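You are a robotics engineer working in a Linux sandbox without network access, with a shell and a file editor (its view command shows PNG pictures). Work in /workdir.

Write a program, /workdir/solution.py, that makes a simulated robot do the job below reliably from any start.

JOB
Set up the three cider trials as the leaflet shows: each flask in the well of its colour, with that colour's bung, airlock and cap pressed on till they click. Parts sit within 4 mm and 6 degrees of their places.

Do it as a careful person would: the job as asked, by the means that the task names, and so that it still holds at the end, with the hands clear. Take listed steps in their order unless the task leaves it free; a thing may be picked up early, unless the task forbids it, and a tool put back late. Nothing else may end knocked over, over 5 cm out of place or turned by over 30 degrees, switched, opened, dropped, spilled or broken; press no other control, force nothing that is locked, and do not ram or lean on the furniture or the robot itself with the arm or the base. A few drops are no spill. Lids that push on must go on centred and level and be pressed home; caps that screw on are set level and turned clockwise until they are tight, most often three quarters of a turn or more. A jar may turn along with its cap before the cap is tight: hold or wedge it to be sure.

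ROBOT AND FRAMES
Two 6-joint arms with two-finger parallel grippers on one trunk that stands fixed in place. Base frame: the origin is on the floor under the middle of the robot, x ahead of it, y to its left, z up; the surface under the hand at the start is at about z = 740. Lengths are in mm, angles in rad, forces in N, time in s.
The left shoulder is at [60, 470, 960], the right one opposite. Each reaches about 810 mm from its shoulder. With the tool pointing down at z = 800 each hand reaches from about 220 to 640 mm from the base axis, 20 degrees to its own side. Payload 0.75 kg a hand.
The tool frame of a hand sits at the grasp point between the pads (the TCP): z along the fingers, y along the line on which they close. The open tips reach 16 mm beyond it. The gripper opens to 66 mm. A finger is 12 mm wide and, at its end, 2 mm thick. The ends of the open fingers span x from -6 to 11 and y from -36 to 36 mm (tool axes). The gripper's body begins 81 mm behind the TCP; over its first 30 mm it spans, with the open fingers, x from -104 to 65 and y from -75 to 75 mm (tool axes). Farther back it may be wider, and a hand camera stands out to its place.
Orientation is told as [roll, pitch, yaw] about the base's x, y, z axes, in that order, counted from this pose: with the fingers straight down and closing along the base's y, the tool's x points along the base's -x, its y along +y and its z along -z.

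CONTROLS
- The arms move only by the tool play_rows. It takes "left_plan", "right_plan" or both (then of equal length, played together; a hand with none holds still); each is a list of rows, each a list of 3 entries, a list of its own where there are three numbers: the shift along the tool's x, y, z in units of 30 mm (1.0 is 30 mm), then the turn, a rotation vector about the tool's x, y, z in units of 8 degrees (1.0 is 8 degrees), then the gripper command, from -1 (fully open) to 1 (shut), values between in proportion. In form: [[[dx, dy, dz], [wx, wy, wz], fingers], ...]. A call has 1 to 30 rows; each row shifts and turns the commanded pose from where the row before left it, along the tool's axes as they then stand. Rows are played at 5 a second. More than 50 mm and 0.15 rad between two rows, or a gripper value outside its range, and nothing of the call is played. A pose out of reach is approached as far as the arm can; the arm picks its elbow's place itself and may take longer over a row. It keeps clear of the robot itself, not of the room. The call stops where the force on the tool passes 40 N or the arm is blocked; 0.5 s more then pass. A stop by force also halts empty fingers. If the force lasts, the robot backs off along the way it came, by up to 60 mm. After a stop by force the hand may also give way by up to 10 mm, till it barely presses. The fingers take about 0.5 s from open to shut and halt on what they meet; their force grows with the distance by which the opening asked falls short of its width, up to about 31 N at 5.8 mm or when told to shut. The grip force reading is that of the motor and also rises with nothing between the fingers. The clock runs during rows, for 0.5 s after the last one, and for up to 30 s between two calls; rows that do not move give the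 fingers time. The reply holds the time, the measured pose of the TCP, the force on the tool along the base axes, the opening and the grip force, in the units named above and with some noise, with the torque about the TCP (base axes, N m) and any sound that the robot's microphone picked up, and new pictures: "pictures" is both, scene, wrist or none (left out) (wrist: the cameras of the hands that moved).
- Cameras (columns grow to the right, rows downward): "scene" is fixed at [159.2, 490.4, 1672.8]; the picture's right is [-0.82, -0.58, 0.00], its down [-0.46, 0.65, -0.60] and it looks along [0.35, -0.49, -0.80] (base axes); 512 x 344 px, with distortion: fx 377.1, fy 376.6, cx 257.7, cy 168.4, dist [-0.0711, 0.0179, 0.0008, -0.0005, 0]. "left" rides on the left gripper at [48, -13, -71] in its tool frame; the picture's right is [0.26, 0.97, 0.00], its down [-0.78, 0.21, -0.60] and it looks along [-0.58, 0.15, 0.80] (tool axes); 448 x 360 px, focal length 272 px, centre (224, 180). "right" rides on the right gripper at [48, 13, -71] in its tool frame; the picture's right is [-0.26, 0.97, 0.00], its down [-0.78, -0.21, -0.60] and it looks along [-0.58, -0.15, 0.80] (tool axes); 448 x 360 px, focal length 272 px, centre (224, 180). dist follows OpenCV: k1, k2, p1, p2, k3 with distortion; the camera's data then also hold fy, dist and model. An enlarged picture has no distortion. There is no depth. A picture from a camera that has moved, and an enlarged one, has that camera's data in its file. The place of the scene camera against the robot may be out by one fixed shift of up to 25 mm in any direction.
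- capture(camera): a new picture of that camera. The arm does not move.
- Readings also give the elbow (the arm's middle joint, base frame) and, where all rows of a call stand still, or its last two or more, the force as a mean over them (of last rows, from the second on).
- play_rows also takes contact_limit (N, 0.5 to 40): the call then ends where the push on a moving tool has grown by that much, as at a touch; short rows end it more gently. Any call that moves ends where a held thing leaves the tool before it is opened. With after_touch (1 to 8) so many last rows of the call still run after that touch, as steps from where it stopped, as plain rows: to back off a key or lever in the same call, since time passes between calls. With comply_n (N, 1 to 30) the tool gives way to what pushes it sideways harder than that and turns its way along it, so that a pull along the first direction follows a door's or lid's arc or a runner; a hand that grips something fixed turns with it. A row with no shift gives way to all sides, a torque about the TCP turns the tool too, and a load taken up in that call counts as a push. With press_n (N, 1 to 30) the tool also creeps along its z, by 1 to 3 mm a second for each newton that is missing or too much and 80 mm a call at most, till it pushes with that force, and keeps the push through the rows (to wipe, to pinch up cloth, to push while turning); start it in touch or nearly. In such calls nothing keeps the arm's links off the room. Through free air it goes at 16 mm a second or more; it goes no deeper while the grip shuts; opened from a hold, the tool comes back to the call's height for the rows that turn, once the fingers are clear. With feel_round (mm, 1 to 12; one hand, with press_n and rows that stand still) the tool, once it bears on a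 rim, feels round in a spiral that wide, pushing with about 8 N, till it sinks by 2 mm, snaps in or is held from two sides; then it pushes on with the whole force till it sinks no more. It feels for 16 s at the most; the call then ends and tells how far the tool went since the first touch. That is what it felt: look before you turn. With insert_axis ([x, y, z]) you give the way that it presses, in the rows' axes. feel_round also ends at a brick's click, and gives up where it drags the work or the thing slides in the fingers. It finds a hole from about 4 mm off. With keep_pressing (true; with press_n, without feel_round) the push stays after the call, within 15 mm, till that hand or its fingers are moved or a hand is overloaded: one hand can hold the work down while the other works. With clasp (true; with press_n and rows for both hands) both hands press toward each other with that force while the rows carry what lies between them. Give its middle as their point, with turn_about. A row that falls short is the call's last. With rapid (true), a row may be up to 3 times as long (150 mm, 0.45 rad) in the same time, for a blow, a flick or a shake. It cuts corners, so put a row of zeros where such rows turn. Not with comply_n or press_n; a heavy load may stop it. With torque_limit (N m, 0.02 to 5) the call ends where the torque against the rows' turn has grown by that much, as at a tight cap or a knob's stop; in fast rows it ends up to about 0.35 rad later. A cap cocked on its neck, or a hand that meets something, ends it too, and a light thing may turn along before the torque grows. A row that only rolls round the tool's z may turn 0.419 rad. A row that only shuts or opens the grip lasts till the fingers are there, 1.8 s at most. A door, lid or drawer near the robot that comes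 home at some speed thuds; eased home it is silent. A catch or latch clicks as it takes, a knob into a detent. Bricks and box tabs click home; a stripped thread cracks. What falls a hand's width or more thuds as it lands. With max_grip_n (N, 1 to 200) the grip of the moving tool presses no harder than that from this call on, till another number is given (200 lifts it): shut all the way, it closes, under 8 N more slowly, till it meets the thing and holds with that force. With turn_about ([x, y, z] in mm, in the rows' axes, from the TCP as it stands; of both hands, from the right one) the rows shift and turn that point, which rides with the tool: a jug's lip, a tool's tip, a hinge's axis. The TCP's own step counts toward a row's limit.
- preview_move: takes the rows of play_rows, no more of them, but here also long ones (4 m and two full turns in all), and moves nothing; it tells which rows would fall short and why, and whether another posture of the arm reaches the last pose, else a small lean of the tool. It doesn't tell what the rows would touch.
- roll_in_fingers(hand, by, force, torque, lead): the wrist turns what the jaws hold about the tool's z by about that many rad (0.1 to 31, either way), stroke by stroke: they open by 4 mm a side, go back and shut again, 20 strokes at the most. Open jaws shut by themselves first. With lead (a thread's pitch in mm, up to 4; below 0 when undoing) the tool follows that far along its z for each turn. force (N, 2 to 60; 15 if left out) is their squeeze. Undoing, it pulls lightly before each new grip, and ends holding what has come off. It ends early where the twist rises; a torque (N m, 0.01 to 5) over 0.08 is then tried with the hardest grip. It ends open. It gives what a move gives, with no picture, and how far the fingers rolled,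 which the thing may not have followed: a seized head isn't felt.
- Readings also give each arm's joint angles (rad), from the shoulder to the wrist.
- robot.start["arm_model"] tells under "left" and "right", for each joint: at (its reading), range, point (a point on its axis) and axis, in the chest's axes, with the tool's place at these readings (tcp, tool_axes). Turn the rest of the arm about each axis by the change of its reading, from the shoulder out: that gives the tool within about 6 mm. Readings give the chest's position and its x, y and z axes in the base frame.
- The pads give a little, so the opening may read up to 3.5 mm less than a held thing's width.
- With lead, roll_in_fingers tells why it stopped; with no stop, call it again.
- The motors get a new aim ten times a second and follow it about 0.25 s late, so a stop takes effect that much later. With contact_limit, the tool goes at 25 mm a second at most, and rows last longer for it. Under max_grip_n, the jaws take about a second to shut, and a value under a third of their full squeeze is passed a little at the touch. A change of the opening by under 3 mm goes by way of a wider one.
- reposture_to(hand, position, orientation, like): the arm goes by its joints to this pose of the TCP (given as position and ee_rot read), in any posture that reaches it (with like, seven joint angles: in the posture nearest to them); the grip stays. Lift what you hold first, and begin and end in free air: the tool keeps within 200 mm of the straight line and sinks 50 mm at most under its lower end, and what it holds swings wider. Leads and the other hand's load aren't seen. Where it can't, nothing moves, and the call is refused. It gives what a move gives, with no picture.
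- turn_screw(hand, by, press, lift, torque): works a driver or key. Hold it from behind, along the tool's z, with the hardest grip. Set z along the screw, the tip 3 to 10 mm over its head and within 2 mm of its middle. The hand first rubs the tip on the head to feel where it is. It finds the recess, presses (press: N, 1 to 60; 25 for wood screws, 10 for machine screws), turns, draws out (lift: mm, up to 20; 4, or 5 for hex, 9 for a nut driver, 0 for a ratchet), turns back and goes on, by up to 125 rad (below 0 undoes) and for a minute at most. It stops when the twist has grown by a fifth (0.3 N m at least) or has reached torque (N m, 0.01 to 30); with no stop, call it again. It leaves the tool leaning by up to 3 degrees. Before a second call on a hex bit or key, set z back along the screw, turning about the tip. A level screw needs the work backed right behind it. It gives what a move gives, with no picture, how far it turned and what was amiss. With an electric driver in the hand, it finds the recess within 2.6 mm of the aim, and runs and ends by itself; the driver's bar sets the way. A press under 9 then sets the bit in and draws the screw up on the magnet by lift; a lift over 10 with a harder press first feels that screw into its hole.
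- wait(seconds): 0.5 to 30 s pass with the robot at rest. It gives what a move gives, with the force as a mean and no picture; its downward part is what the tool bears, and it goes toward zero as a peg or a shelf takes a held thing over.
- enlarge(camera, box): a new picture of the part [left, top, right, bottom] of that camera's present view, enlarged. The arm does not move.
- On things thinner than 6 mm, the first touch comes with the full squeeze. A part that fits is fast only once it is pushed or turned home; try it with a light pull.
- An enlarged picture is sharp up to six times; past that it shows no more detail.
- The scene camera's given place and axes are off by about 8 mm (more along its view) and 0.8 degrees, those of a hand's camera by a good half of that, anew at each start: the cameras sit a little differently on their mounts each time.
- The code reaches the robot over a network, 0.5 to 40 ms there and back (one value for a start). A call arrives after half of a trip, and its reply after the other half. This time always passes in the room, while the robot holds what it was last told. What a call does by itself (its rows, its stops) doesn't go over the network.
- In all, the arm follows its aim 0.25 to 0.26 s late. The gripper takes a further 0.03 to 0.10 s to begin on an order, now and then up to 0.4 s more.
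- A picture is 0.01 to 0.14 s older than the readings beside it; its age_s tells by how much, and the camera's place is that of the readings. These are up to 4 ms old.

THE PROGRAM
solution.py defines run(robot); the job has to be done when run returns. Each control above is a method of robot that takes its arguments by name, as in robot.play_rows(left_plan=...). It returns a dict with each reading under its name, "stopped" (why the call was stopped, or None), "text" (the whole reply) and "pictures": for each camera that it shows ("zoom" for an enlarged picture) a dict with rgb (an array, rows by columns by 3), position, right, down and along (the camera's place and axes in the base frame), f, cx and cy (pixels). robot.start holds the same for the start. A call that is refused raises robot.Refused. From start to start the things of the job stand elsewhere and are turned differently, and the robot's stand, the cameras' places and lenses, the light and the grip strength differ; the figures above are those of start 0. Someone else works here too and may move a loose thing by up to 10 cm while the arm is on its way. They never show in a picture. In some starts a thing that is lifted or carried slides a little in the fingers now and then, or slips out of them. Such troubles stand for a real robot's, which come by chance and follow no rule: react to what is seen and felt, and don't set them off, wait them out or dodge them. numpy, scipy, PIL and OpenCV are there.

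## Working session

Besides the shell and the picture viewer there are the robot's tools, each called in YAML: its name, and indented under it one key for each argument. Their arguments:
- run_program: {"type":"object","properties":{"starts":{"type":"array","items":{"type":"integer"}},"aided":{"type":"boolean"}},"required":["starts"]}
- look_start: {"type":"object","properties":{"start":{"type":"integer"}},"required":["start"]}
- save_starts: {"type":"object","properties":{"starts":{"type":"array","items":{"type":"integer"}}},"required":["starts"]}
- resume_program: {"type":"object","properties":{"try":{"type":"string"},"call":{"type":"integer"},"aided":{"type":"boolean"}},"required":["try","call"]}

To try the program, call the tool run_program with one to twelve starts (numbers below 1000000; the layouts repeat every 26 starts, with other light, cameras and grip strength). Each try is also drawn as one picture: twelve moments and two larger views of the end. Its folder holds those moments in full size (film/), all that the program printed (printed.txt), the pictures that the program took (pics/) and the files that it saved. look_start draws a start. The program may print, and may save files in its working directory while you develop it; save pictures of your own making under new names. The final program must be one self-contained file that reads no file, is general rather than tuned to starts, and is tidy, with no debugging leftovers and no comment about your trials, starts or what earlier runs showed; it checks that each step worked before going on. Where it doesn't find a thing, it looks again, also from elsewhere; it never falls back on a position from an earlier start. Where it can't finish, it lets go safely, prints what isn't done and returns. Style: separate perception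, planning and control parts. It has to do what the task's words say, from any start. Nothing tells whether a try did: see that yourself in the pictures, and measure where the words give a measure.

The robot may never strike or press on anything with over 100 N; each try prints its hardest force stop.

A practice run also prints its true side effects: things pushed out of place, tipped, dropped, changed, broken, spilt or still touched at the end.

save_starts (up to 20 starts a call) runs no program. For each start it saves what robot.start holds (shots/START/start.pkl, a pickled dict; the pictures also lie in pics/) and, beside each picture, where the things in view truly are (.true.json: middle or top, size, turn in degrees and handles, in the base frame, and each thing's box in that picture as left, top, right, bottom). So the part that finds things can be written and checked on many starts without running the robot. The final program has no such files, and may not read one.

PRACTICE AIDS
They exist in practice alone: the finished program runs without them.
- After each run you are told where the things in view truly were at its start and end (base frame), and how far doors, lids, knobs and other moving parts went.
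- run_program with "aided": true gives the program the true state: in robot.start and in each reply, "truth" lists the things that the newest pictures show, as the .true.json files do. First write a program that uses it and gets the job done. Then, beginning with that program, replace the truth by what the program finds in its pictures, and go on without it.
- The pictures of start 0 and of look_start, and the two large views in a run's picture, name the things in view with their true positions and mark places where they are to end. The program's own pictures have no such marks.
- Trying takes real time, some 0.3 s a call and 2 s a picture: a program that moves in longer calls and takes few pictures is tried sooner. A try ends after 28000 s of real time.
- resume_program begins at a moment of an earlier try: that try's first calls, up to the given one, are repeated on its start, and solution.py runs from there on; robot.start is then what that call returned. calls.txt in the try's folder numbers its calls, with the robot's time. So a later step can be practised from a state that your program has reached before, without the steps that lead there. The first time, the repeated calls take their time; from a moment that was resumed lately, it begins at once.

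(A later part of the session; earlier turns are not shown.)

```bash
cd /workdir; sed -n 1,330p src/d_planning.py
```

```text
# ======================================================================================
# Planning
# ======================================================================================

ROBOT_BODY = [Solid(box((-300, 185), (-700, 700), (600, 838)))] + [
    Solid(box((-60, 150), (y - 90, y + 90), (800, 1030))) for y in (-470, 470)]
STRAY_FLASK = Solid(revolved([(140, 0), (140, SHAPES["flask"].height)]))
FINGER_GAP = 7.0
EASY_TORQUE, MOST_TORQUE = 10.8, 11.8
TIP_CENTRE = np.array([np.mean(TIP_X), 0, TIP_Z])


class Room:
    """The table and a set of solids to keep clear of."""

    ENOUGH = 60.0

    def __init__(self, solids):
        self.solids = solids
        self.lows = np.array([solid.corners.min(axis=0) for solid in self.solids])
        self.highs = np.array([solid.corners.max(axis=0) for solid in self.solids])

    def gap(self, points, enough=ENOUGH):
        """The least distance of the points from the solids, up to what is enough."""
        lows, highs, least = self.lows - enough, self.highs + enough, enough
        for i in np.nonzero(np.all((lows < points.max(axis=0)) & (highs > points.min(axis=0)), axis=1))[0]:
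            near = points[np.all((points > lows[i]) & (points < highs[i]), axis=1)]
            least = self.solids[i].distance(near).min(initial=least)
        return least

    def clearance(self, kinematics, q, opening, load=()):
        """How free an arm is; the farther a part is from the fingertips, the more room it asks for."""
        elbow, wrist, _, tool = kinematics.links(q)
        fingers, body = transform(tool, finger_skin(opening)), transform(tool, BODY_SKIN)
        gaps = [self.gap(fingers), fingers[:, 2].min() - TABLE + 8,
                self.gap(body) - 4, body[:, 2].min() - TABLE - 4,
                self.gap(np.linspace((elbow + wrist) / 2, wrist, 6), 2 * self.ENOUGH) - FOREARM_RADIUS - 8]
        if len(load):
            carried = transform(tool, load)
            gaps += [self.gap(carried), carried[:, 2].min() - TABLE]
        return min(gaps)


@dataclass(eq=False)
class Grip:
    """The tool's pose in a round thing's frame, up to a spin about the thing's axis.

    The fingers come down at least as far apart as the opening, and shut to between the two widths.
    """
    pose: np.ndarray
    widths: tuple
    opening: float
    cost: float = 0.0
    square: bool = True


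def grips_on(width, floor, overshoot, tilts, flips=(0,)):
    """Grips square to the axis, whose fingertips end at the floor's height and reach a little past it."""
    grips = []
    for tilt, flip in itertools.product(np.array(tilts) * DEG, flips):
        axes = leaning(0, tilt) @ turn_z(flip * np.pi)
        tip = np.array([overshoot, 0, np.ptp(TIP_X) / 2]) * np.sin(tilt) + UP * floor
        grips.append(Grip(make_pose(tip - axes @ TIP_CENTRE, axes), (width, width), width + 2 * FINGER_GAP))
    return grips


GRIPS = {
    "flask": grips_on(36, 104, 12, range(0, 61, 5)),
    "bung": grips_on(34, 19, 7, range(0, 56, 5)) + grips_on(34, 19.5, 7, (130, 135, 140), flips=(0, 1)),
    "cap": grips_on(39, 3.5, 7, range(0, 56, 5)) + grips_on(39, 6.5, 7, (130, 135, 140), flips=(0, 1)),
    "airlock": grips_on(32, 44, 9, range(10, 91, 5), flips=(0, 1)),
}

# Where else a part can be held: the height of a point on its axis, the tool's tilts from the axis (degrees),
# the width there, and a cost.
HOLDS = {
    "flask": [],
    "bung": [(24, range(0, 66, 5), 34, 0.5), (20, range(155, 176, 10), 34, 6.0)],
    "cap": [(10, range(0, 66, 5), 39, 0.5), (6, range(155, 176, 10), 39, 6.0)],
    "airlock": [*((height, range(30, 151, 10), 32, 0.5) for height in (39, 49, 60, 70)),
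                (21, range(60, 151, 5), 15.6, 1.0), (8, range(60, 121, 10), 7.6, 3.0)],
}


@functools.cache
def makeshift_grips(kind):
    """Grips that only serve to move a part: on any hold, also askew or with one finger close by."""
    skin, grips = np.vstack([solid.surface(3) for solid in SHAPES[kind].body]), []
    for height, tilts, width, cost in HOLDS[kind]:
        for tilt, roll in itertools.product(tilts, range(0, 360, 10)):
            axes = leaning(0, tilt * DEG) @ turn_z(roll * DEG)
            skew = np.arcsin(min(abs(axes[2, 1]), 1)) / DEG
            pose = make_pose(UP * height - axes @ (TIP_CENTRE - 4.5 * UP), axes)
            local = transform(inverse(pose), skin)
            between = local[covered(FINGER_END[:, ::2], local[:, ::2], 0.0), 1]
            spare = np.ptp(between) - width
            for gaps in ((6, 6), (2, 8), (8, 2)) if skew < 36 and -2 < spare < 14 else ():
                low, high = between.min() - gaps[0], between.max() + gaps[1]
                price = cost + 0.1 * abs(spare) + (skew / 24) ** 2 + 1.5 * (gaps[0] != gaps[1])
                if high - low < FULL_OPENING and (tilt or roll == 0):
                    grips.append(Grip(shifted(pose, axes[:, 1] * (low + high) / 2), (width, width + max(spare, 0)),
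                                      high - low, price, square=False))
    return grips


@dataclass
class Stance:
    """A hand holding a thing at one place, and how wide it can open there."""
    hand: str
    grip: Grip
    pose: np.ndarray
    tool: np.ndarray
    q: np.ndarray
    opening: float
    cost: float


class Site:
    """A place of a thing, with the best stance there for each hand and grip."""

    GOOD_CLEARANCE = 10.0

    def __init__(self, world, kind, pose, room, grips=None, pressing=False, spins=None, least_clearance=2.0, floor=1.0):
        self.world, self.room, self.least_clearance, self.floor = world, room, least_clearance, TABLE + floor
        self.grips = GRIPS[kind] if grips is None else grips
        if spins is None:
            spins = np.arange(-150, -29, 3) if is_lying(pose) else np.arange(0, 360, 7.5)
        self.poses = pose @ make_pose(axes=turn_z(np.array(spins) * DEG))
        self.tools = self.poses @ np.reshape([grip.pose for grip in self.grips], (-1, 1, 4, 4))
        self.rise = 45.0 + (WELL_DEPTH if kind == "flask" else 0)
        common = 3.2 * self.tools[..., 2, 1] ** 2 + 0.5 * (1 - self.tools[..., 2, 2] ** 2) * (1 + pressing)
        common += np.array([grip.cost for grip in self.grips])[:, None]
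        for mishap in world.mishaps:
            common += 2.0 * np.all(np.abs(self.tools - mishap)[..., 2:] < [0.25, 15], axis=(-1, -2))
        self.postures, self.costs, self.stances = {}, {}, {}
        for hand, arm in world.arms.items():
            q, above = arm.posture(self.tools), arm.posture(backed_out(self.tools, self.rise))
            cost = common + arm.kinematics.strain(q, pressing) + 0.5 * np.abs(q - above).max(axis=-1)
            if kind == "flask":
                torque = arm.kinematics.gravity(q, SHAPES[kind].mass)[..., 1]
                cost += np.where(pressing & (torque > MOST_TORQUE), np.inf, (torque - EASY_TORQUE).clip(0) ** 2)
            self.postures[hand], self.costs[hand] = q, np.nan_to_num(cost, nan=np.inf, posinf=np.inf)

    def bounds(self, hand):
        return self.costs[hand].min(axis=1)

    def stance(self, hand, index):
        if (hand, index) not in self.stances:
            best = None
            for spin in np.argsort(self.costs[hand][index]):
                if self.costs[hand][index, spin] >= (best.cost if best else np.inf):
                    break
                best = cheapest(best, self.tried(hand, index, spin))
            self.stances[hand, index] = best
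        return self.stances[hand, index]

    def tried(self, hand, index, spin):
        arm, grip, tool = self.world.arms[hand], self.grips[index], self.tools[index, spin]
        q = self.postures[hand][index, spin]

        def clearance(opening):
            if transform(tool, finger_skin(opening))[:, 2].min() < self.floor:
                return -np.inf
            least = self.room.clearance(arm.kinematics, q, opening)
            for distance in (20, self.rise) if least > self.least_clearance else ():
                above = arm.kinematics.solve(backed_out(tool, distance))
                least = min(least, self.room.clearance(arm.kinematics, above, opening))
            return least

        least = clearance(grip.opening)
        if least < self.least_clearance:
            return None
        openings = (opening for opening in (FULL_OPENING, min(grip.opening + 8, FULL_OPENING))
                    if clearance(opening) > min(least, self.GOOD_CLEARANCE) - 0.5)
        cost = self.costs[hand][index, spin] + 2 * (max(self.GOOD_CLEARANCE - least, 0) / 8) ** 2 + max(-least, 0)
        return Stance(hand, grip, self.poses[spin], tool, q, next(openings, grip.opening), cost)


@dataclass
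class Transfer:
    """The stances in which one hand takes a thing and, unless it is to go onto the table, puts it home."""
    take: Stance
    bring: Stance = None

    @property
    def cost(self):
        return self.take.cost + (self.bring.cost if self.bring else 0.0)


def cheapest(*options):
    return min(filter(None, options), key=lambda option: option.cost, default=None)


def transfer_bounds(*sites):
    return sorted((bound, hand, index) for hand in HANDS
                  for index, bound in enumerate(sum(site.bounds(hand) for site in sites)))


def best_transfer(*sites, limit=np.inf):
    """The best hand and grip for one site, or for two one after the other; None if they cost over the limit."""
    best = None
    for bound, hand, index in transfer_bounds(*sites):
        if bound >= limit:
            break
        stances = list(itertools.takewhile(bool, (site.stance(hand, index) for site in sites)))
        if len(stances) == len(sites) and Transfer(*stances).cost < limit:
            best = Transfer(*stances)
            limit = best.cost
    return best


class Roadmap:
    """Finds a short free path for one arm, through raised postures or, if need be, through random ones."""

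    MARGIN = 24.0
    HEIGHTS = (870, 930, 990, 1050, 1110)

    def __init__(self, world, hand, room, goal, tight_way):
        self.world, self.room, self.arm, self.tight_way = world, room, world.arms[hand], tight_way
        self.kinematics, self.held, self.load = self.arm.kinematics, world.held_by(hand), world.carried_skin(hand)
        self.nodes, self.legs = [self.kinematics.solve(self.arm.tool()), goal], {}
        self.ends = [(self.kinematics.forward(q)[:3, 3], self.clearance(q)) for q in self.nodes]

    def clearance(self, q):
        return self.room.clearance(self.kinematics, q, self.arm.state.opening, self.load)

    def is_free(self, q):
        """Near its ends a path may be as tight as they are."""
        position = self.kinematics.forward(q)[:3, 3]
        needs = (gap - 2 + 0.2 * max(norm(position - at) - self.tight_way, 0) for at, gap in self.ends)
        return self.clearance(q) >= min(self.MARGIN, *needs)

    def upright(self, postures):
        """The postures, turned about the tool so that a held flask stands upright."""
        if not self.held or self.held.kind != "flask":
            return postures
        tools, axis = self.kinematics.forward(postures), self.world.local_pose(self.held)[:3, 2]
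        for tool in tools:
            tool[:3, :3] = shortest_turn(tool[:3, :3] @ axis, UP) @ tool[:3, :3]
        return self.kinematics.solve(tools)

    def add(self, postures):
        postures = self.upright(np.reshape(postures, (-1, 6)))
        self.nodes += [q for q in postures[self.kinematics.allows(postures)] if self.is_free(q)]

    def raised(self, q):
        """The posture at greater heights, drawn in as far as it must be."""
        tool, inward = self.kinematics.forward(q), -turn_z(q[0])[:, 0] * np.arange(0, 200, 20)[:, None]
        for height in self.HEIGHTS:
            postures = self.arm.posture(shifted(tool, inward + UP * (height - tool[2, 3])))
            if height > tool[2, 3] + 25:
                yield from postures[np.abs(postures - q).max(axis=1) < 1.3][:1]

    def free_leg(self, a, b):
        """Postures from one to the other by the joints; None if the arm cannot go that way."""
        leg = np.vstack([a, self.upright(np.linspace(a, b, int(self.kinematics.effort(a, b) / 20) + 2)[1:])])
        if self.held and self.held.kind == "flask":
            torques = self.kinematics.gravity(leg, self.held.shape.mass)[:, 1]
            if not (self.kinematics.allows(leg[1:], slack=0.1).all() and np.abs(np.diff(leg, axis=0)).max() < 0.4
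                    and torques.max() < max(MOST_TORQUE, torques[0], torques[-1]) + 0.1):
                return None
        return leg if all(map(self.is_free, leg[1:-1])) else None

    def search(self):
        """Tries the shortest path that is left, again and again, till all its legs are free."""
        nodes = np.array(self.nodes)
        lengths = self.kinematics.effort(*np.broadcast_arrays(nodes[:, None], nodes)) + 40
        while True:
            distances, following = dijkstra(lengths.T, indices=1, return_predecessors=True)
            if np.isinf(distances[0]):
                return None
            node, legs = 0, []
            while node != 1:
                pair = node, following[node]
                if pair not in self.legs:
                    self.legs[pair] = self.free_leg(*nodes[list(pair)])
                if self.legs[pair] is None:
                    lengths[pair] = lengths[pair[::-1]] = np.inf
                    break
                legs.append(self.legs[pair])
                node = pair[1]
            else:
                return legs

    def path(self):
        start, goal = self.nodes
        if np.isnan(self.nodes).any():
            return None
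        self.add([q for anchor in (start, (start + goal) / 2, goal) for q in self.raised(anchor)])
        if legs := self.search():
            return legs
        random = np.random.default_rng(0)
        for spread, anchor in itertools.product((0.12, 0.3), (start, (start + goal) / 2, goal)):
            self.add(anchor + random.normal(0, spread, (20, 6)))
        return self.search()


class Planner:
    """Decides, from the world model alone, how things are taken, where they go and how to look."""

    DETOUR_COST, DEAD_END = 3.0, 10.0
    ROLLING_MARGIN = 5.0

    def __init__(self, world):
        self.world = world

    def room(self, without=(), arm=None):
        """The furniture, the things that no hand holds, and an arm if one is named. Airlocks roll off at a touch."""
        solids = ROBOT_BODY + self.world.furniture() + (self.world.arm_solids(arm) if arm else [])
        for thing in self.world.known():
            if thing not in without and (thing.place not in HANDS or thing.place == arm):
                rolls = thing.kind == "airlock" and thing.place == "table"
                solids += [solid.grown(self.ROLLING_MARGIN * rolls) for solid in self.world.solids_of(thing)]
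        for flask in (self.world.things["flask", colour] for colour in COLOURS):
            if not flask.place and flask.last_seen is not None:
                solids.append(STRAY_FLASK.at(make_pose(flask.last_seen)))
        return Room(solids)

    def later_room(self, thing):
        """The room as it may be when the thing's turn has come, with the stacks built that high."""
        solids = ROBOT_BODY + self.world.furniture()
        for neighbour in self.world.known("stand", *STACK):
            if neighbour is not thing:
                level = STACK.index(neighbour.kind) if neighbour.kind in STACK else np.inf
                if level <= STACK.index(thing.kind):
                    solids += self.world.solids_of(neighbour, self.world.seat(neighbour))
                if level >= STACK.index(thing.kind) and neighbour.place == "table":
                    solids += self.world.solids_of(neighbour)
        return Room(solids)
```

```bash
cd /workdir; sed -n 330,590p src/d_planning.py
```

```text
    # ---- taking things to their places

    def site_of(self, thing, room, **options):
        return Site(self.world, thing.kind, self.world.pose(thing), room, **options)

    def seat_site(self, thing, room):
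        return Site(self.world, thing.kind, self.world.seat(thing), room, pressing=True)

    def direct_transfer(self, thing, room):
        """The best way straight to the seat, and whether it is so good that none by the table can be better."""
        seat = self.seat_site(thing, room)
        direct, ideal = best_transfer(self.site_of(thing, room), seat), best_transfer(seat)
        return direct, not ideal or bool(direct) and direct.cost < ideal.cost + self.DETOUR_COST

    def pick_up(self, thing):
        """The easiest way to take a thing, whatever the grip; or None."""
        room = self.room(without=[thing])
        plain = best_transfer(self.site_of(thing, room, grips=[
            grip for grip in GRIPS[thing.kind] if thing.kind != "airlock" or abs(grip.pose[2, 2]) < 0.7]))
        if plain and plain.cost < 1.5:
            return plain
        site = self.site_of(thing, room, grips=makeshift_grips(thing.kind), least_clearance=-7.0, floor=0.0)
        return best_transfer(site, limit=plain.cost if plain else np.inf) or plain

    def next_transfer(self, thing):
        """The thing's way to its seat, or the first part of a better one by a spot on the table."""
        direct, good = self.direct_transfer(thing, self.room(without=[thing]))
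        if good:
            return direct
        first = self.pick_up(thing)
        if first and direct:
            limit = direct.cost - first.cost - 2
            return first if self.best_spot(thing, first.take.hand, first.take.grip, limit) else direct
        return first

    def next_to_move(self, parts):
        """The easiest to take of those parts that would be awkward later, and of those that crowd them."""
        parts = [part for part in parts if part.place == "table" and self.world.things["well", part.colour].place]

        @functools.cache
        def cost(part):
            transfer = self.pick_up(part)
            return transfer.cost if transfer else np.inf

        awkward = [part for part in parts if not self.direct_transfer(part, self.later_room(part))[1]]
        cramped = [transform(self.world.pose(part), part.shape.skin) for part in awkward if cost(part) > 3]
        crowding = [part for part in parts if any(Room(self.world.solids_of(part)).gap(skin) < 25 for skin in cramped)]
        return min(awkward + crowding, key=cost, default=None)

    def free_spots(self, thing, grip, room):
        """Resting poses that suit a grip, in front of the rack and beside it, and how crowded each one is."""
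        middle, tilts = self.world.rack_middle(), RESTING_TILTS[thing.kind]
        lean = angle_between(grip.pose[:3, 2], -UP) / DEG
        tilt = next((tilt for tilt in tilts if abs(lean - tilt) < 61), tilts[0])
        azimuths = azimuths_for(tilt, 12)
        step = 50 if len(azimuths) > 1 else 30
        for x, y in itertools.product(np.arange(270, middle[0] + 100, step), np.arange(-480, 481, step)):
            for azimuth in azimuths:
                pose = resting_pose(thing.kind, (x, y), azimuth, tilt=tilt)
                gap = room.gap(transform(pose, thing.shape.skin))
                if gap > 14:
                    yield pose, max(45 - gap, 0) / 20

    def best_spot(self, thing, hand, grip, limit=np.inf):
        """The stance in which to leave a thing on the table for the best way on to its seat; or None."""
        now, later = self.room(without=[thing]), self.later_room(thing)
        seat, options, best = self.seat_site(thing, later), [], None
        for pose, crowding in self.free_spots(thing, grip, Room(now.solids + later.solids)):
            spot = Site(self.world, thing.kind, pose, now, [grip], spins=range(0, 360, 10), floor=-5.0)
            if np.isfinite(spot.bounds(hand)[0]):
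                again = Site(self.world, thing.kind, pose, later, spins=[-90] if is_lying(pose) else range(0, 360, 15))
                onward = min(transfer_bounds(again, seat)[0][0], self.DEAD_END)
                options.append((crowding + spot.bounds(hand)[0] + onward, crowding, spot, again))
        for bound, crowding, spot, again in sorted(options, key=lambda option: option[0])[:80]:
            if bound < limit - (0.3 if best else 0) and (stance := spot.stance(hand, 0)):
                onward = best_transfer(again, seat, limit=self.DEAD_END)
                cost = crowding + stance.cost + (onward.cost if onward else self.DEAD_END)
                if cost < limit:
                    best, limit = stance, cost
        return best

    def put_away(self, thing):
        """The best stance in which to leave a held thing on the table, as it lies in the fingers; or None."""
        width = self.world.arms[thing.place].state.opening + 2
        grip = Grip(inverse(self.world.local_pose(thing)), (width, width), min(width + 2 * FINGER_GAP, FULL_OPENING))
        return self.best_spot(thing, thing.place, grip)

    # ---- paths

    def drawn_in(self, flask):
        """Where a hand must first slide a flask that stands too far out for the shoulder to lift it; or None."""
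        arm, room = self.world.arms[flask.place], self.room()
        tool, skin = shifted(arm.tool(), 3 * UP), self.world.carried_skin(flask.place)
        inward = azimuth_of(arm.kinematics.shoulder - tool[:3, 3])
        for length, turn in itertools.product(range(0, 161, 10), np.array([0, 25, -25, 50, -50]) * DEG):
            way = shifted(tool, np.outer(np.linspace(0.3, 1, 4) * length, turn_z(inward + turn)[:, 0]))
            if arm.kinematics.gravity(arm.kinematics.solve(way[-1]), flask.shape.mass)[1] < MOST_TORQUE - 0.1:
                if length == 0 or all(room.gap(transform(pose, skin)) > 5 for pose in way):
                    return way[-1] if length else None
        return None

    def route(self, hand, goal):
        """The legs of a free path to the goal, or None."""
        room = self.room(arm=other(hand))
        return Roadmap(self.world, hand, room, goal, 0).path() or Roadmap(self.world, hand, room, goal, 70).path()

    def parking(self, hand):
        tool = make_pose([330, 500 * SIDE[hand], 1060], leaning(0, 0))
        return self.world.arms[hand].kinematics.solve(tool)

    def is_clear(self, hand):
        arm = self.world.arms[hand]
        q = arm.kinematics.solve(arm.tool())
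        return self.room().clearance(arm.kinematics, q, arm.state.opening, self.world.carried_skin(hand)) > 16

    def in_the_way(self, hand, q, other_arm=None):
        """Whether the other arm is close to this posture of the hand."""
        other_arm = other_arm or Room(self.world.arm_solids(other(hand)))
        elbow, wrist, _, tool = self.world.arms[hand].kinematics.links(q)
        return min(other_arm.gap(transform(tool, OPEN_HAND_SKIN)),
                   other_arm.gap(np.linspace(elbow, wrist, 8), 100) - FOREARM_RADIUS) < 50

    # ---- looking

    def views_of(self, hand, centre, distance):
        """Poses of the tool with the centre in the camera's view, and the lines of sight."""
        azimuth, tilt, flip, aim, length = (values.ravel() for values in np.meshgrid(
            np.arange(0, 360, 15) * DEG, np.arange(-30, 61, 15) * DEG, (0, np.pi),
            np.array([18, 33, 46]) * DEG, distance * np.array([0.85, 1, 1.3, 1.7, 2.2])))
        axes = turn_z(azimuth) @ turn_y(-tilt) @ FINGERS_DOWN @ turn_z(flip)
        eye = self.world.arms[hand].mount()[:3, 3]
        local = np.column_stack([-np.sin(aim), np.full(len(aim), -eye[1] / 110), np.cos(aim)])
        sight_lines = np.einsum("nij,nj->ni", axes, local) * length[:, None]
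        tools = make_pose(centre - sight_lines - axes @ eye, axes)
        reached = np.isfinite(self.world.arms[hand].posture(tools)[:, 0])
        return tools[reached], sight_lines[reached]

    def leaflet_views(self):
        """High postures over the rack's near side, from which each hand sees what stands behind it from two sides."""
        rack = self.world.rack_middle()
        for hand, slant in itertools.product(HANDS, (25 * DEG, 3 * DEG)):
            arm = self.world.arms[hand]
            tools, sight_lines = self.views_of(hand, rack + [270, 0, 70], 330)
            postures = arm.posture(tools)
            cost = arm.kinematics.strain(postures, False) + np.linalg.norm(sight_lines, axis=1) / 200
            cost += 6 * np.abs(np.arctan2(sight_lines[:, 1], sight_lines[:, 0]) + SIDE[hand] * slant)
            cost += 100 * ((tools[:, 2, 3] < 990) | (np.abs(rack[0] - 45 - tools[:, 0, 3]) > 85))
            if cost.min(initial=100) < 100:
                yield hand, postures[cost.argmin()]

    def rough_shares(self, thing, scene, eyes):
        """About how much of a thing the scene lets one see from each eye."""
        marks = np.vstack(thing.shape.marks)
        probes = transform(self.world.pose(thing), marks[np.linspace(0, len(marks) - 1, 9).astype(int)])
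        return 1 - np.mean([np.any([solid.hides(probe, eyes, 0) for solid in scene.solids], axis=0)
                            for probe in probes], axis=0)

    def path_to_view(self, hand, things, near=None, across=None, elevations=(15, 75), distance=150):
        """A path to a posture from which the hand's camera sees the things, or None: close to the posture
        near, from about the given distance, and if it can, square to the level direction across."""
        world, arm = self.world, self.world.arms[hand]
        centre = np.mean([world.mark_centre(thing) for thing in things], axis=0)
        tools, sight_lines = self.views_of(hand, centre, distance)
        postures, lengths = arm.posture(tools), np.linalg.norm(sight_lines, axis=1)
        elevation = np.arcsin(-sight_lines[:, 2] / lengths) / DEG
        cost = 0.3 * np.abs(postures - (arm.state.q if near is None else near)) @ [2, 2, 2, 1, 1, 0.7]
        cost += 0.3 * arm.kinematics.strain(postures, False) + 0.7 * lengths / distance
        cost += np.maximum(elevations[0] - elevation, elevation - elevations[1]).clip(0) / 8
        if across is not None:
            cost += 5 * (sight_lines @ across / lengths) ** 2

        def with_shares(cost, shares):
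            return cost + 5 * np.sum(np.maximum(0.9 - np.array(shares), 0), axis=0)

        scenes = [world.scene_for(thing, hand) for thing in things]
        hopes = with_shares(cost, [self.rough_shares(*pair, centre - sight_lines) for pair in zip(things, scenes)])
        room, other_arm = self.room(), Room(world.arm_solids(other(hand)))
        free = (i for i in np.argsort(hopes) if not self.in_the_way(hand, postures[i], other_arm)
                and room.clearance(arm.kinematics, postures[i], arm.state.opening) > 18)
        views = []
        for i in itertools.islice(free, 120):
            shares = [world.share_in_sight(thing, hand, tools[i], scene=scene) for thing, scene in zip(things, scenes)]
            if min(shares) > 0.35:
                views.append((with_shares(cost[i], shares), i))
            if len(views) > 20:
                break
        paths = (self.route(hand, postures[i]) for _, i in sorted(views)[:8])
        return next(filter(None, paths), None)

    def window(self, hand, points):
        """The part of the camera's view to enlarge for these points, or None if that gains little."""
        arm = self.world.arms[hand]
        pixels = arm.lens.project(arm.camera(), points).clip(0, arm.lens.size)
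        half = max((np.ptp(pixels, axis=0) / arm.lens.size).max(), 1 / 6) * arm.lens.size / 2
        if half[0] > 0.35 * arm.lens.size[0]:
            return None
        middle = ((pixels.min(axis=0) + pixels.max(axis=0)) / 2).clip(half, arm.lens.size - half)
        return [int(round(value)) for value in (*(middle - half), *(middle + half))]


class Search:
    """Chooses views of the table by the chance that they show the things that are missing."""

    CELLS = box(np.arange(215, 800, 25), np.arange(-675, 676, 25), (TABLE + 10,))

    def __init__(self, planner, things):
        self.planner, self.world = planner, planner.world
        self.chances = {}
        for thing in things:
            chance = np.ones(len(self.CELLS))
            if thing.base is not None:
                chance += 100 * np.exp(-0.5 * (np.linalg.norm(self.CELLS - thing.last_seen, axis=1) / 90) ** 2)
            self.chances[thing] = np.outer((0, 1) if thing.kind == "flask" else (1, 0.2), chance / chance.sum())
        self.views = []
        for hand, arm in self.world.arms.items():
            for x, y, z, turn, tilt in itertools.product(
                    range(240, 561, 80), range(-20, 621, 80), (1000, 1060), (-50, -25, 0, 25, 50), (-15, 5, 25)):
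                position = np.array([x, y * SIDE[hand], z])
                azimuth = azimuth_of(position - arm.kinematics.shoulder) + turn * DEG
                tool = make_pose(position, leaning(azimuth, tilt * DEG))
                q = arm.posture(tool)
                if arm.kinematics.strain(q, False) < 1.2:
                    self.views.append((hand, q, self.quality(hand, tool, [])))

    def quality(self, hand, tool, solids):
        """How well each cell is seen from above, as small parts need, and from the side, as flasks do."""
        arm = self.world.arms[hand]
        camera = tool @ arm.mount()
        eye = camera[:3, 3]
        seen = arm.lens.contains(arm.lens.project(camera, self.CELLS), 25)
        for solid in finger_solids(tool, FULL_OPENING) + solids:
            seen[seen] = ~solid.hides(eye, self.CELLS[seen], 4)
        distance = np.linalg.norm(self.CELLS - eye, axis=1)
        steepness = (eye[2] - self.CELLS[:, 2]) / distance
        return seen * np.array([np.clip((620 - distance) / 200, 0, 1) * (steepness > 0.55),
                                np.clip((800 - distance) / 250, 0, 1) * np.clip((0.82 - steepness) / 0.1, 0, 1)])

    def next_view(self, hands):
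        """The hand and the posture that promise most, or None when little is left to see."""
        chance = sum(chance for thing, chance in self.chances.items() if not thing.place)
        count = sum(not thing.place for thing in self.chances)

        def promise(hand, q, quality):
            return (chance * quality).sum() / count / (1 + 0.12 * np.abs(q - self.world.arms[hand].state.q).sum())

        room, options = self.planner.room(), []
        for hand, q, _ in sorted((view for view in self.views if view[0] in hands), key=lambda v: -promise(*v))[:40]:
            kinematics = self.world.arms[hand].kinematics
            if room.clearance(kinematics, q, FULL_OPENING) > 25:
                options.append((hand, q, self.quality(hand, kinematics.forward(q), room.solids[len(ROBOT_BODY):])))
        best = max(options, key=lambda option: promise(*option), default=None)
        if best is None or promise(*best) < 0.0015:
            return None
        self.views = [view for view in self.views if view[1] is not best[1]]
        for chance in self.chances.values():
            chance *= 1 - 0.75 * best[2]
        return best[:2]
```

```bash
cd /workdir; cat src/f_skills.py src/g_job.py
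```

```text
class Skills:
    """What the hands can do: go somewhere, look, search, take a thing, set it down, press it home."""

    PUSHES = {"flask": (0, 0, 0, 0, 7), "part": (0, 0, 2, 4, 7, 10, 13, 16, 20, 24)}
    MOUTH_TOLERANCE = np.array([1.1, 1.1, 2.5])

    def __init__(self, robot):
        self.world = World(robot.start)
        self.robot = Robot(robot, self.world)
        self.planner = Planner(self.world)
        self.arms = self.robot.arms

    # ---- moving

    def go(self, hand, q):
        """Takes an arm to a posture on a free path; the other arm gives way if it must."""
        path = None if self.planner.in_the_way(hand, q) else self.planner.route(hand, q)
        if path is None:
            self.park(other(hand))
            path = self.planner.route(hand, q)
        self.travel(hand, path)

    def park(self, hand):
        """Takes an arm out of the way; if the other one bars that, the other one goes first."""
        parking = self.planner.parking(hand)
        if np.abs(self.arms[hand].q - parking).max() > 0.15:
            path = self.planner.route(hand, parking)
            if path is None:
                self.travel(other(hand), self.planner.route(other(hand), self.planner.parking(other(hand))))
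            self.travel(hand, path or self.planner.route(hand, parking))

    def travel(self, hand, path):
        if path is None:
            raise Setback(f"the {hand} hand has no free path")
        self.arms[hand].travel(path)

    # ---- looking

    def look_closely(self, hand, things, margin=9):
        """Takes a picture that is enlarged around the things; tells which of them were seen."""
        marks = np.vstack([transform(self.world.pose(thing), mark) for thing in things for mark in thing.shape.marks])
        window = self.planner.window(hand, (marks[:, None] + box(*[(-margin, margin)] * 3)).reshape(-1, 3))
        return self.world.observe(self.robot.picture(hand, window), things)

    def look_around(self, hand):
        """Takes a whole picture, and a closer one of each patch that may be a missing thing."""
        picture = self.robot.picture(hand)
        seen = self.world.observe(picture)
        for thing in [thing for thing in seen if not thing.place and thing.kind in STACK]:
            for hint in self.world.candidates(thing, picture)[:1]:
                window = self.planner.window(hand, transform(hint.pose, thing.shape.skin * 1.5))
                if window and hint.match > 0.45:
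                    seen.update(self.world.observe(self.robot.picture(hand, window), [thing]))
        return seen

    def survey(self):
        """Calibrates the cameras and finds the rack, the leaflet and the loose things."""
        for hand in HANDS:
            self.arms[hand].set_opening(FULL_OPENING)
            self.park(hand)
        search, pictures = Search(self.planner, list(self.world.things.values())), []
        for hand in HANDS:
            for _ in range(6):
                self.go(*search.next_view([hand]))
                pictures.append(self.robot.picture(hand))
            self.world.calibrate_camera([picture for picture in pictures if picture.hand == hand])
        wells = [self.world.things["well", colour] for colour in COLOURS]
        self.world.review(pictures * 2, wells)
        while not all(well.place for well in wells) and (view := search.next_view(HANDS)):
            self.go(*view)
            pictures.append(self.robot.picture(view[0]))
            self.world.observe(pictures[-1], wells)
        if not self.world.known("well"):
            raise Setback("the rack is nowhere to be seen")
        for view in self.planner.leaflet_views():
            self.go(*view)
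            pictures.append(self.robot.picture(view[0]))
        self.world.locate_leaflet(pictures)
        if not self.world.leaflet:
            raise Setback("the leaflet is nowhere to be seen")
        for well in self.world.known("well"):
            well.place = "stack"
        self.world.review(pictures)
        self.search(search)

    def search(self, search):
        """Looks from one new place after another till nothing is missing or nothing is left unseen."""
        while any(not thing.place for thing in search.chances) and (view := search.next_view(HANDS)):
            self.go(*view)
            self.look_around(view[0])

    def find(self, thing):
        """Searches for the thing if it is missing, and for any flask that could be knocked over."""
        missing = [t for t in self.world.things.values()
                   if not t.place and (t is thing or t.kind == "flask" and t.last_seen is not None)]
        if missing:
            self.search(Search(self.planner, missing))
        if not thing.place:
            raise Setback(f"the {thing} is nowhere to be seen")

    # ---- taking

    def approach(self, thing, plan):
        """Looks at the thing with the hand that is to take it, and plans anew from what it sees."""
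        checked_by = None
        for _ in range(6):
            self.find(thing)
            transfer = plan(thing)
            if not transfer or transfer.take.hand == checked_by:
                return transfer
            hand, q = transfer.take.hand, transfer.take.q
            if self.planner.in_the_way(hand, q):
                self.park(other(hand))
            if thing.kind == "flask":
                path = self.planner.path_to_view(hand, [thing], q, elevations=(25, 50), distance=230)
            else:
                path = self.planner.path_to_view(hand, [thing], q, elevations=(45, 60 if thing.may_have_tumbled else 85))
            if path:
                self.travel(hand, path)
                seen = self.look_around(hand)[thing]
                if thing.place and not (self.look_closely(hand, [thing])[thing] or seen):
                    self.world.lost(thing)
            checked_by = hand if thing.place else None
        raise Setback(f"the {thing} could not be made out")

    def take(self, thing, stance):
        """Comes down on the thing, grips it and lifts it."""
        hand, arm = stance.hand, self.arms[stance.hand]
        first = self.world.pose(thing)

        def above(height):
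            return backed_out(self.world.pose(thing) @ inverse(first) @ stance.tool, height)

        arm.set_opening(stance.opening)
        self.go(hand, arm.kinematics.solve(above(40)))
        self.make_sure_of(thing, hand, first)
        arm.slide(above(14))
        self.make_sure_of(thing, hand, first)
        arm.settle(above(0), TIP_CENTRE, np.array([2.0, 2.0, 1.8]))
        arm.set_opening(0)
        width = arm.opening
        if not stance.grip.widths[0] - 4.5 < width < stance.grip.widths[1] + 2.5:
            arm.set_opening(stance.opening)
            self.world.lost(thing)
            raise Setback(f"the fingers shut to {width:.0f} mm and not on the {thing}")
        self.world.grasped(thing, hand, stance.grip.square)
        if thing.kind == "flask" and (nearer := self.planner.drawn_in(thing)) is not None:
            arm.slide(nearer)
        arm.rise(45)

    def make_sure_of(self, thing, hand, pose):
        """A last look at a thing that is about to be taken; someone may have moved it."""
        if thing.kind == "flask":
            moved = self.world.has_left(thing, self.robot.picture(hand))
            if moved:
                self.world.lost(thing)
        elif self.world.share_in_sight(thing, hand) > 0.3:
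            seen = self.world.observe(self.robot.picture(hand), [thing])[thing]
            moved = seen is False or norm(self.world.pose(thing)[:3, 3] - pose[:3, 3]) > 10
        else:
            moved = False
        if moved:
            raise Setback(f"the {thing} is not where it was")

    # ---- bringing

    def tool_for(self, thing, pose, height=0.0):
        """The tool's pose that puts a held thing's foot and axis that high over the pose, with the least turn."""
        now = self.world.pose(thing)
        goal = make_pose(pose[:3, 3] + UP * height, shortest_turn(now[:3, 2], pose[:3, 2]) @ now[:3, :3])
        return goal @ inverse(self.world.local_pose(thing))

    def over_seat(self, thing, height):
        return self.tool_for(thing, self.world.seat(thing), height)

    def carry(self, thing, stance, height):
        """Brings a held thing to that height over the stance, and sees how it lies in the fingers."""
        hand = stance.hand
        self.go(hand, self.arms[hand].kinematics.solve(shifted(stance.tool, UP * height)))
        self.world.may_have_slid(thing, 2, 3 * DEG)
        if thing.kind in PARTS and self.world.share_in_sight(thing, hand) > 0.3:
            self.sight_held(hand, [thing])

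    def sight_held(self, hand, things):
        """Looks at a held thing, the first one given, and more widely if it has slid."""
        if not self.look_closely(hand, things)[things[0]]:
            self.world.may_have_slid(things[0], 6, 10 * DEG)
            self.look_closely(hand, things, margin=25)

    def landmarks(self, thing):
        """A held thing, and the part of its stack that shows best where it is to go."""
        support = self.world.support(thing)
        return [thing, self.world.support(support) if support.kind == "airlock" else support]

    def watch(self, thing):
        """Looks at a held thing and its stack from two sides with the other hand's camera."""
        watcher, pair, across = other(thing.place), self.landmarks(thing), None
        for _ in range(2):
            path = self.planner.path_to_view(watcher, pair, across=across, elevations=(10, 40), distance=250)
            if path is None:
                break
            self.travel(watcher, path)
            self.look_around(watcher)
            self.sight_held(watcher, pair)
            eye = self.arms[watcher].model.camera()[:3, 3]
            across = turn_z(azimuth_of(self.world.mark_centre(thing) - eye))[:, 0]

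    def glance(self, thing):
        """One more look by the other hand's camera from where it is."""
        watcher = other(thing.place)
        if self.world.share_in_sight(thing, watcher) > 0.3:
            self.sight_held(watcher, self.landmarks(thing))

    def line_up(self, thing):
        """Brings a held thing's foot just over the mouth into which it is to go."""
        arm, depth = self.arms[thing.place], SEAT_DEPTH[thing.kind]
        arm.slide(self.over_seat(thing, depth + 16))
        self.watch(thing)
        arm.slide(self.over_seat(thing, depth + 9))
        self.world.may_have_slid(thing, 0.5, 0.5 * DEG)
        self.glance(thing)
        arm.settle(self.over_seat(thing, depth + 4), self.world.local_pose(thing)[:3, 3], self.MOUTH_TOLERANCE)

    def press(self, thing):
        """Lowers a lined-up thing into its seat and bears down, harder and harder; tells whether it is home."""
        arm, depth = self.arms[thing.place], SEAT_DEPTH[thing.kind]
        for push in self.PUSHES["flask" if thing.kind == "flask" else "part"]:
            height = self.world.off_seat(thing)[2]
            if thing.clicked or height > depth - 3.5 and push > 2:
                break
            goal = self.over_seat(thing, max(height - 8, -1))
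            if push == 0:
                arm.shift(goal, self.world.local_pose(thing)[:3, 3], push)
            else:
                arm.slide(goal, push)
        arm.relax()
        if thing.kind == "flask":
            self.world.may_have_slid(thing, 2, DEG)
            self.glance(thing)
            return self.world.off_seat(thing)[2] < 4
        self.world.may_have_shifted(thing.colour)
        return thing.clicked

    def put_home(self, thing, stance):
        """Puts a held thing into its seat and lets go of it there."""
        depth = SEAT_DEPTH[thing.kind]
        self.carry(thing, stance, depth + 30)
        for _ in range(3):
            self.line_up(thing)
            if self.press(thing):
                return self.let_go(thing, "stack", stance.opening)
            self.arms[stance.hand].rise(depth + 16 - self.world.off_seat(thing)[2])
            self.world.may_have_slid(thing, 2, 3 * DEG)
        raise Setback(f"the {thing} does not go home")

    def set_down(self, thing, stance):
        """Leaves a held thing on the table."""
        arm = self.arms[stance.hand]
        self.carry(thing, stance, 40)
        arm.slide(self.tool_for(thing, stance.pose, 10))
        arm.slide(self.tool_for(thing, stance.pose, -2), push=1.5 + GRAVITY * thing.shape.mass)
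        arm.relax()
        self.let_go(thing, "table", stance.opening)

    def let_go(self, thing, place, opening):
        arm = self.arms[thing.place]
        self.world.released(thing, place)
        arm.set_opening(opening)
        arm.back_out(45)
        arm.set_opening(FULL_OPENING)
# ======================================================================================
# The job
# ======================================================================================

class Job:
    """The leaflet's steps: all flasks, then all bungs, all airlocks and all caps."""

    TRIES = 7

    def __init__(self, robot):
        self.skills = Skills(robot)
        self.world, self.planner = self.skills.world, self.skills.planner
        self.steps = [self.world.things[kind, colour] for kind in STACK for colour in COLOURS]
        self.brought_forward, self.reasons = set(), {}

    def do(self):
        self.persist(self.skills.survey)
        for thing in self.steps:
            if thing.kind == "flask":
                self.clear_the_way()
            if self.world.support(thing).place == "stack":
                self.persist(self.install, thing)

    def clear_the_way(self):
        """Moves those parts that would be awkward to take once the stacks stand."""
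        while part := self.planner.next_to_move([p for p in self.world.known(*PARTS) if p not in self.brought_forward]):
            self.brought_forward.add(part)
            self.persist(self.bring_forward, part)

    def persist(self, action, *things):
        """Repeats an action till it goes through, or gives it up."""
        for _ in range(self.TRIES):
            try:
                return action(*things)
            except Setback as setback:
                self.reasons.update(dict.fromkeys(things, str(setback)))
                for hand in HANDS:
                    with contextlib.suppress(Setback):
                        self.back_off(hand)

    def attempt(self, skill, thing, stance):
        """Uses a skill in a stance; if that goes wrong, later plans will rather choose another one."""
        try:
            skill(thing, stance)
        except Setback:
            self.world.mishaps.append(stance.tool)
            raise

    def back_off(self, hand):
        """Lifts a hand that is close to anything, without pulling out what has clicked home."""
        arm, held = self.skills.arms[hand], self.world.held_by(hand)
        if held and held.clicked:
            arm.relax()
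            self.skills.let_go(held, "stack", arm.opening + 2 * FINGER_GAP)
        if not self.planner.is_clear(hand):
            arm.rise(45)
        if not held and arm.opening < FULL_OPENING - 3:
            arm.set_opening(FULL_OPENING)

    def empty_hands(self):
        for thing in filter(None, map(self.world.held_by, HANDS)):
            stance = self.planner.put_away(thing)
            if not stance:
                raise Setback(f"there is no place to leave the {thing}")
            self.attempt(self.skills.set_down, thing, stance)

    def bring_forward(self, part):
        """Moves a part to a spot where it will be easy to take once the stacks stand."""
        if part.place not in HANDS:
            self.empty_hands()
            if transfer := self.skills.approach(part, self.planner.pick_up):
                self.attempt(self.skills.take, part, transfer.take)
        self.empty_hands()

    def install(self, thing):
        """Takes a thing to its seat, by way of the table if it needs another hand or grip."""
        for _ in range(4):
            self.empty_hands()
            if thing.place == "stack":
                return
            transfer = self.skills.approach(thing, self.planner.next_transfer)
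            if not transfer:
                break
            self.attempt(self.skills.take, thing, transfer.take)
            if transfer.bring:
                return self.attempt(self.skills.put_home, thing, transfer.bring)
        raise Setback(f"no hand can bring the {thing} to its place")

    def finish(self):
        """Takes the hands away and tells what is not done."""
        self.persist(self.empty_hands)
        for hand in HANDS:
            with contextlib.suppress(Setback):
                self.skills.park(hand)
        undone = [thing for thing in self.steps if thing.place != "stack"]
        for thing in undone:
            print(f"Not done: the {thing} is not in place; {self.reasons.get(thing, 'what it goes on is not there')}.")
        if not undone:
            print("The three trials are set up.")


def run(robot):
    job = Job(robot)
    try:
        job.do()
    finally:
        job.finish()
```

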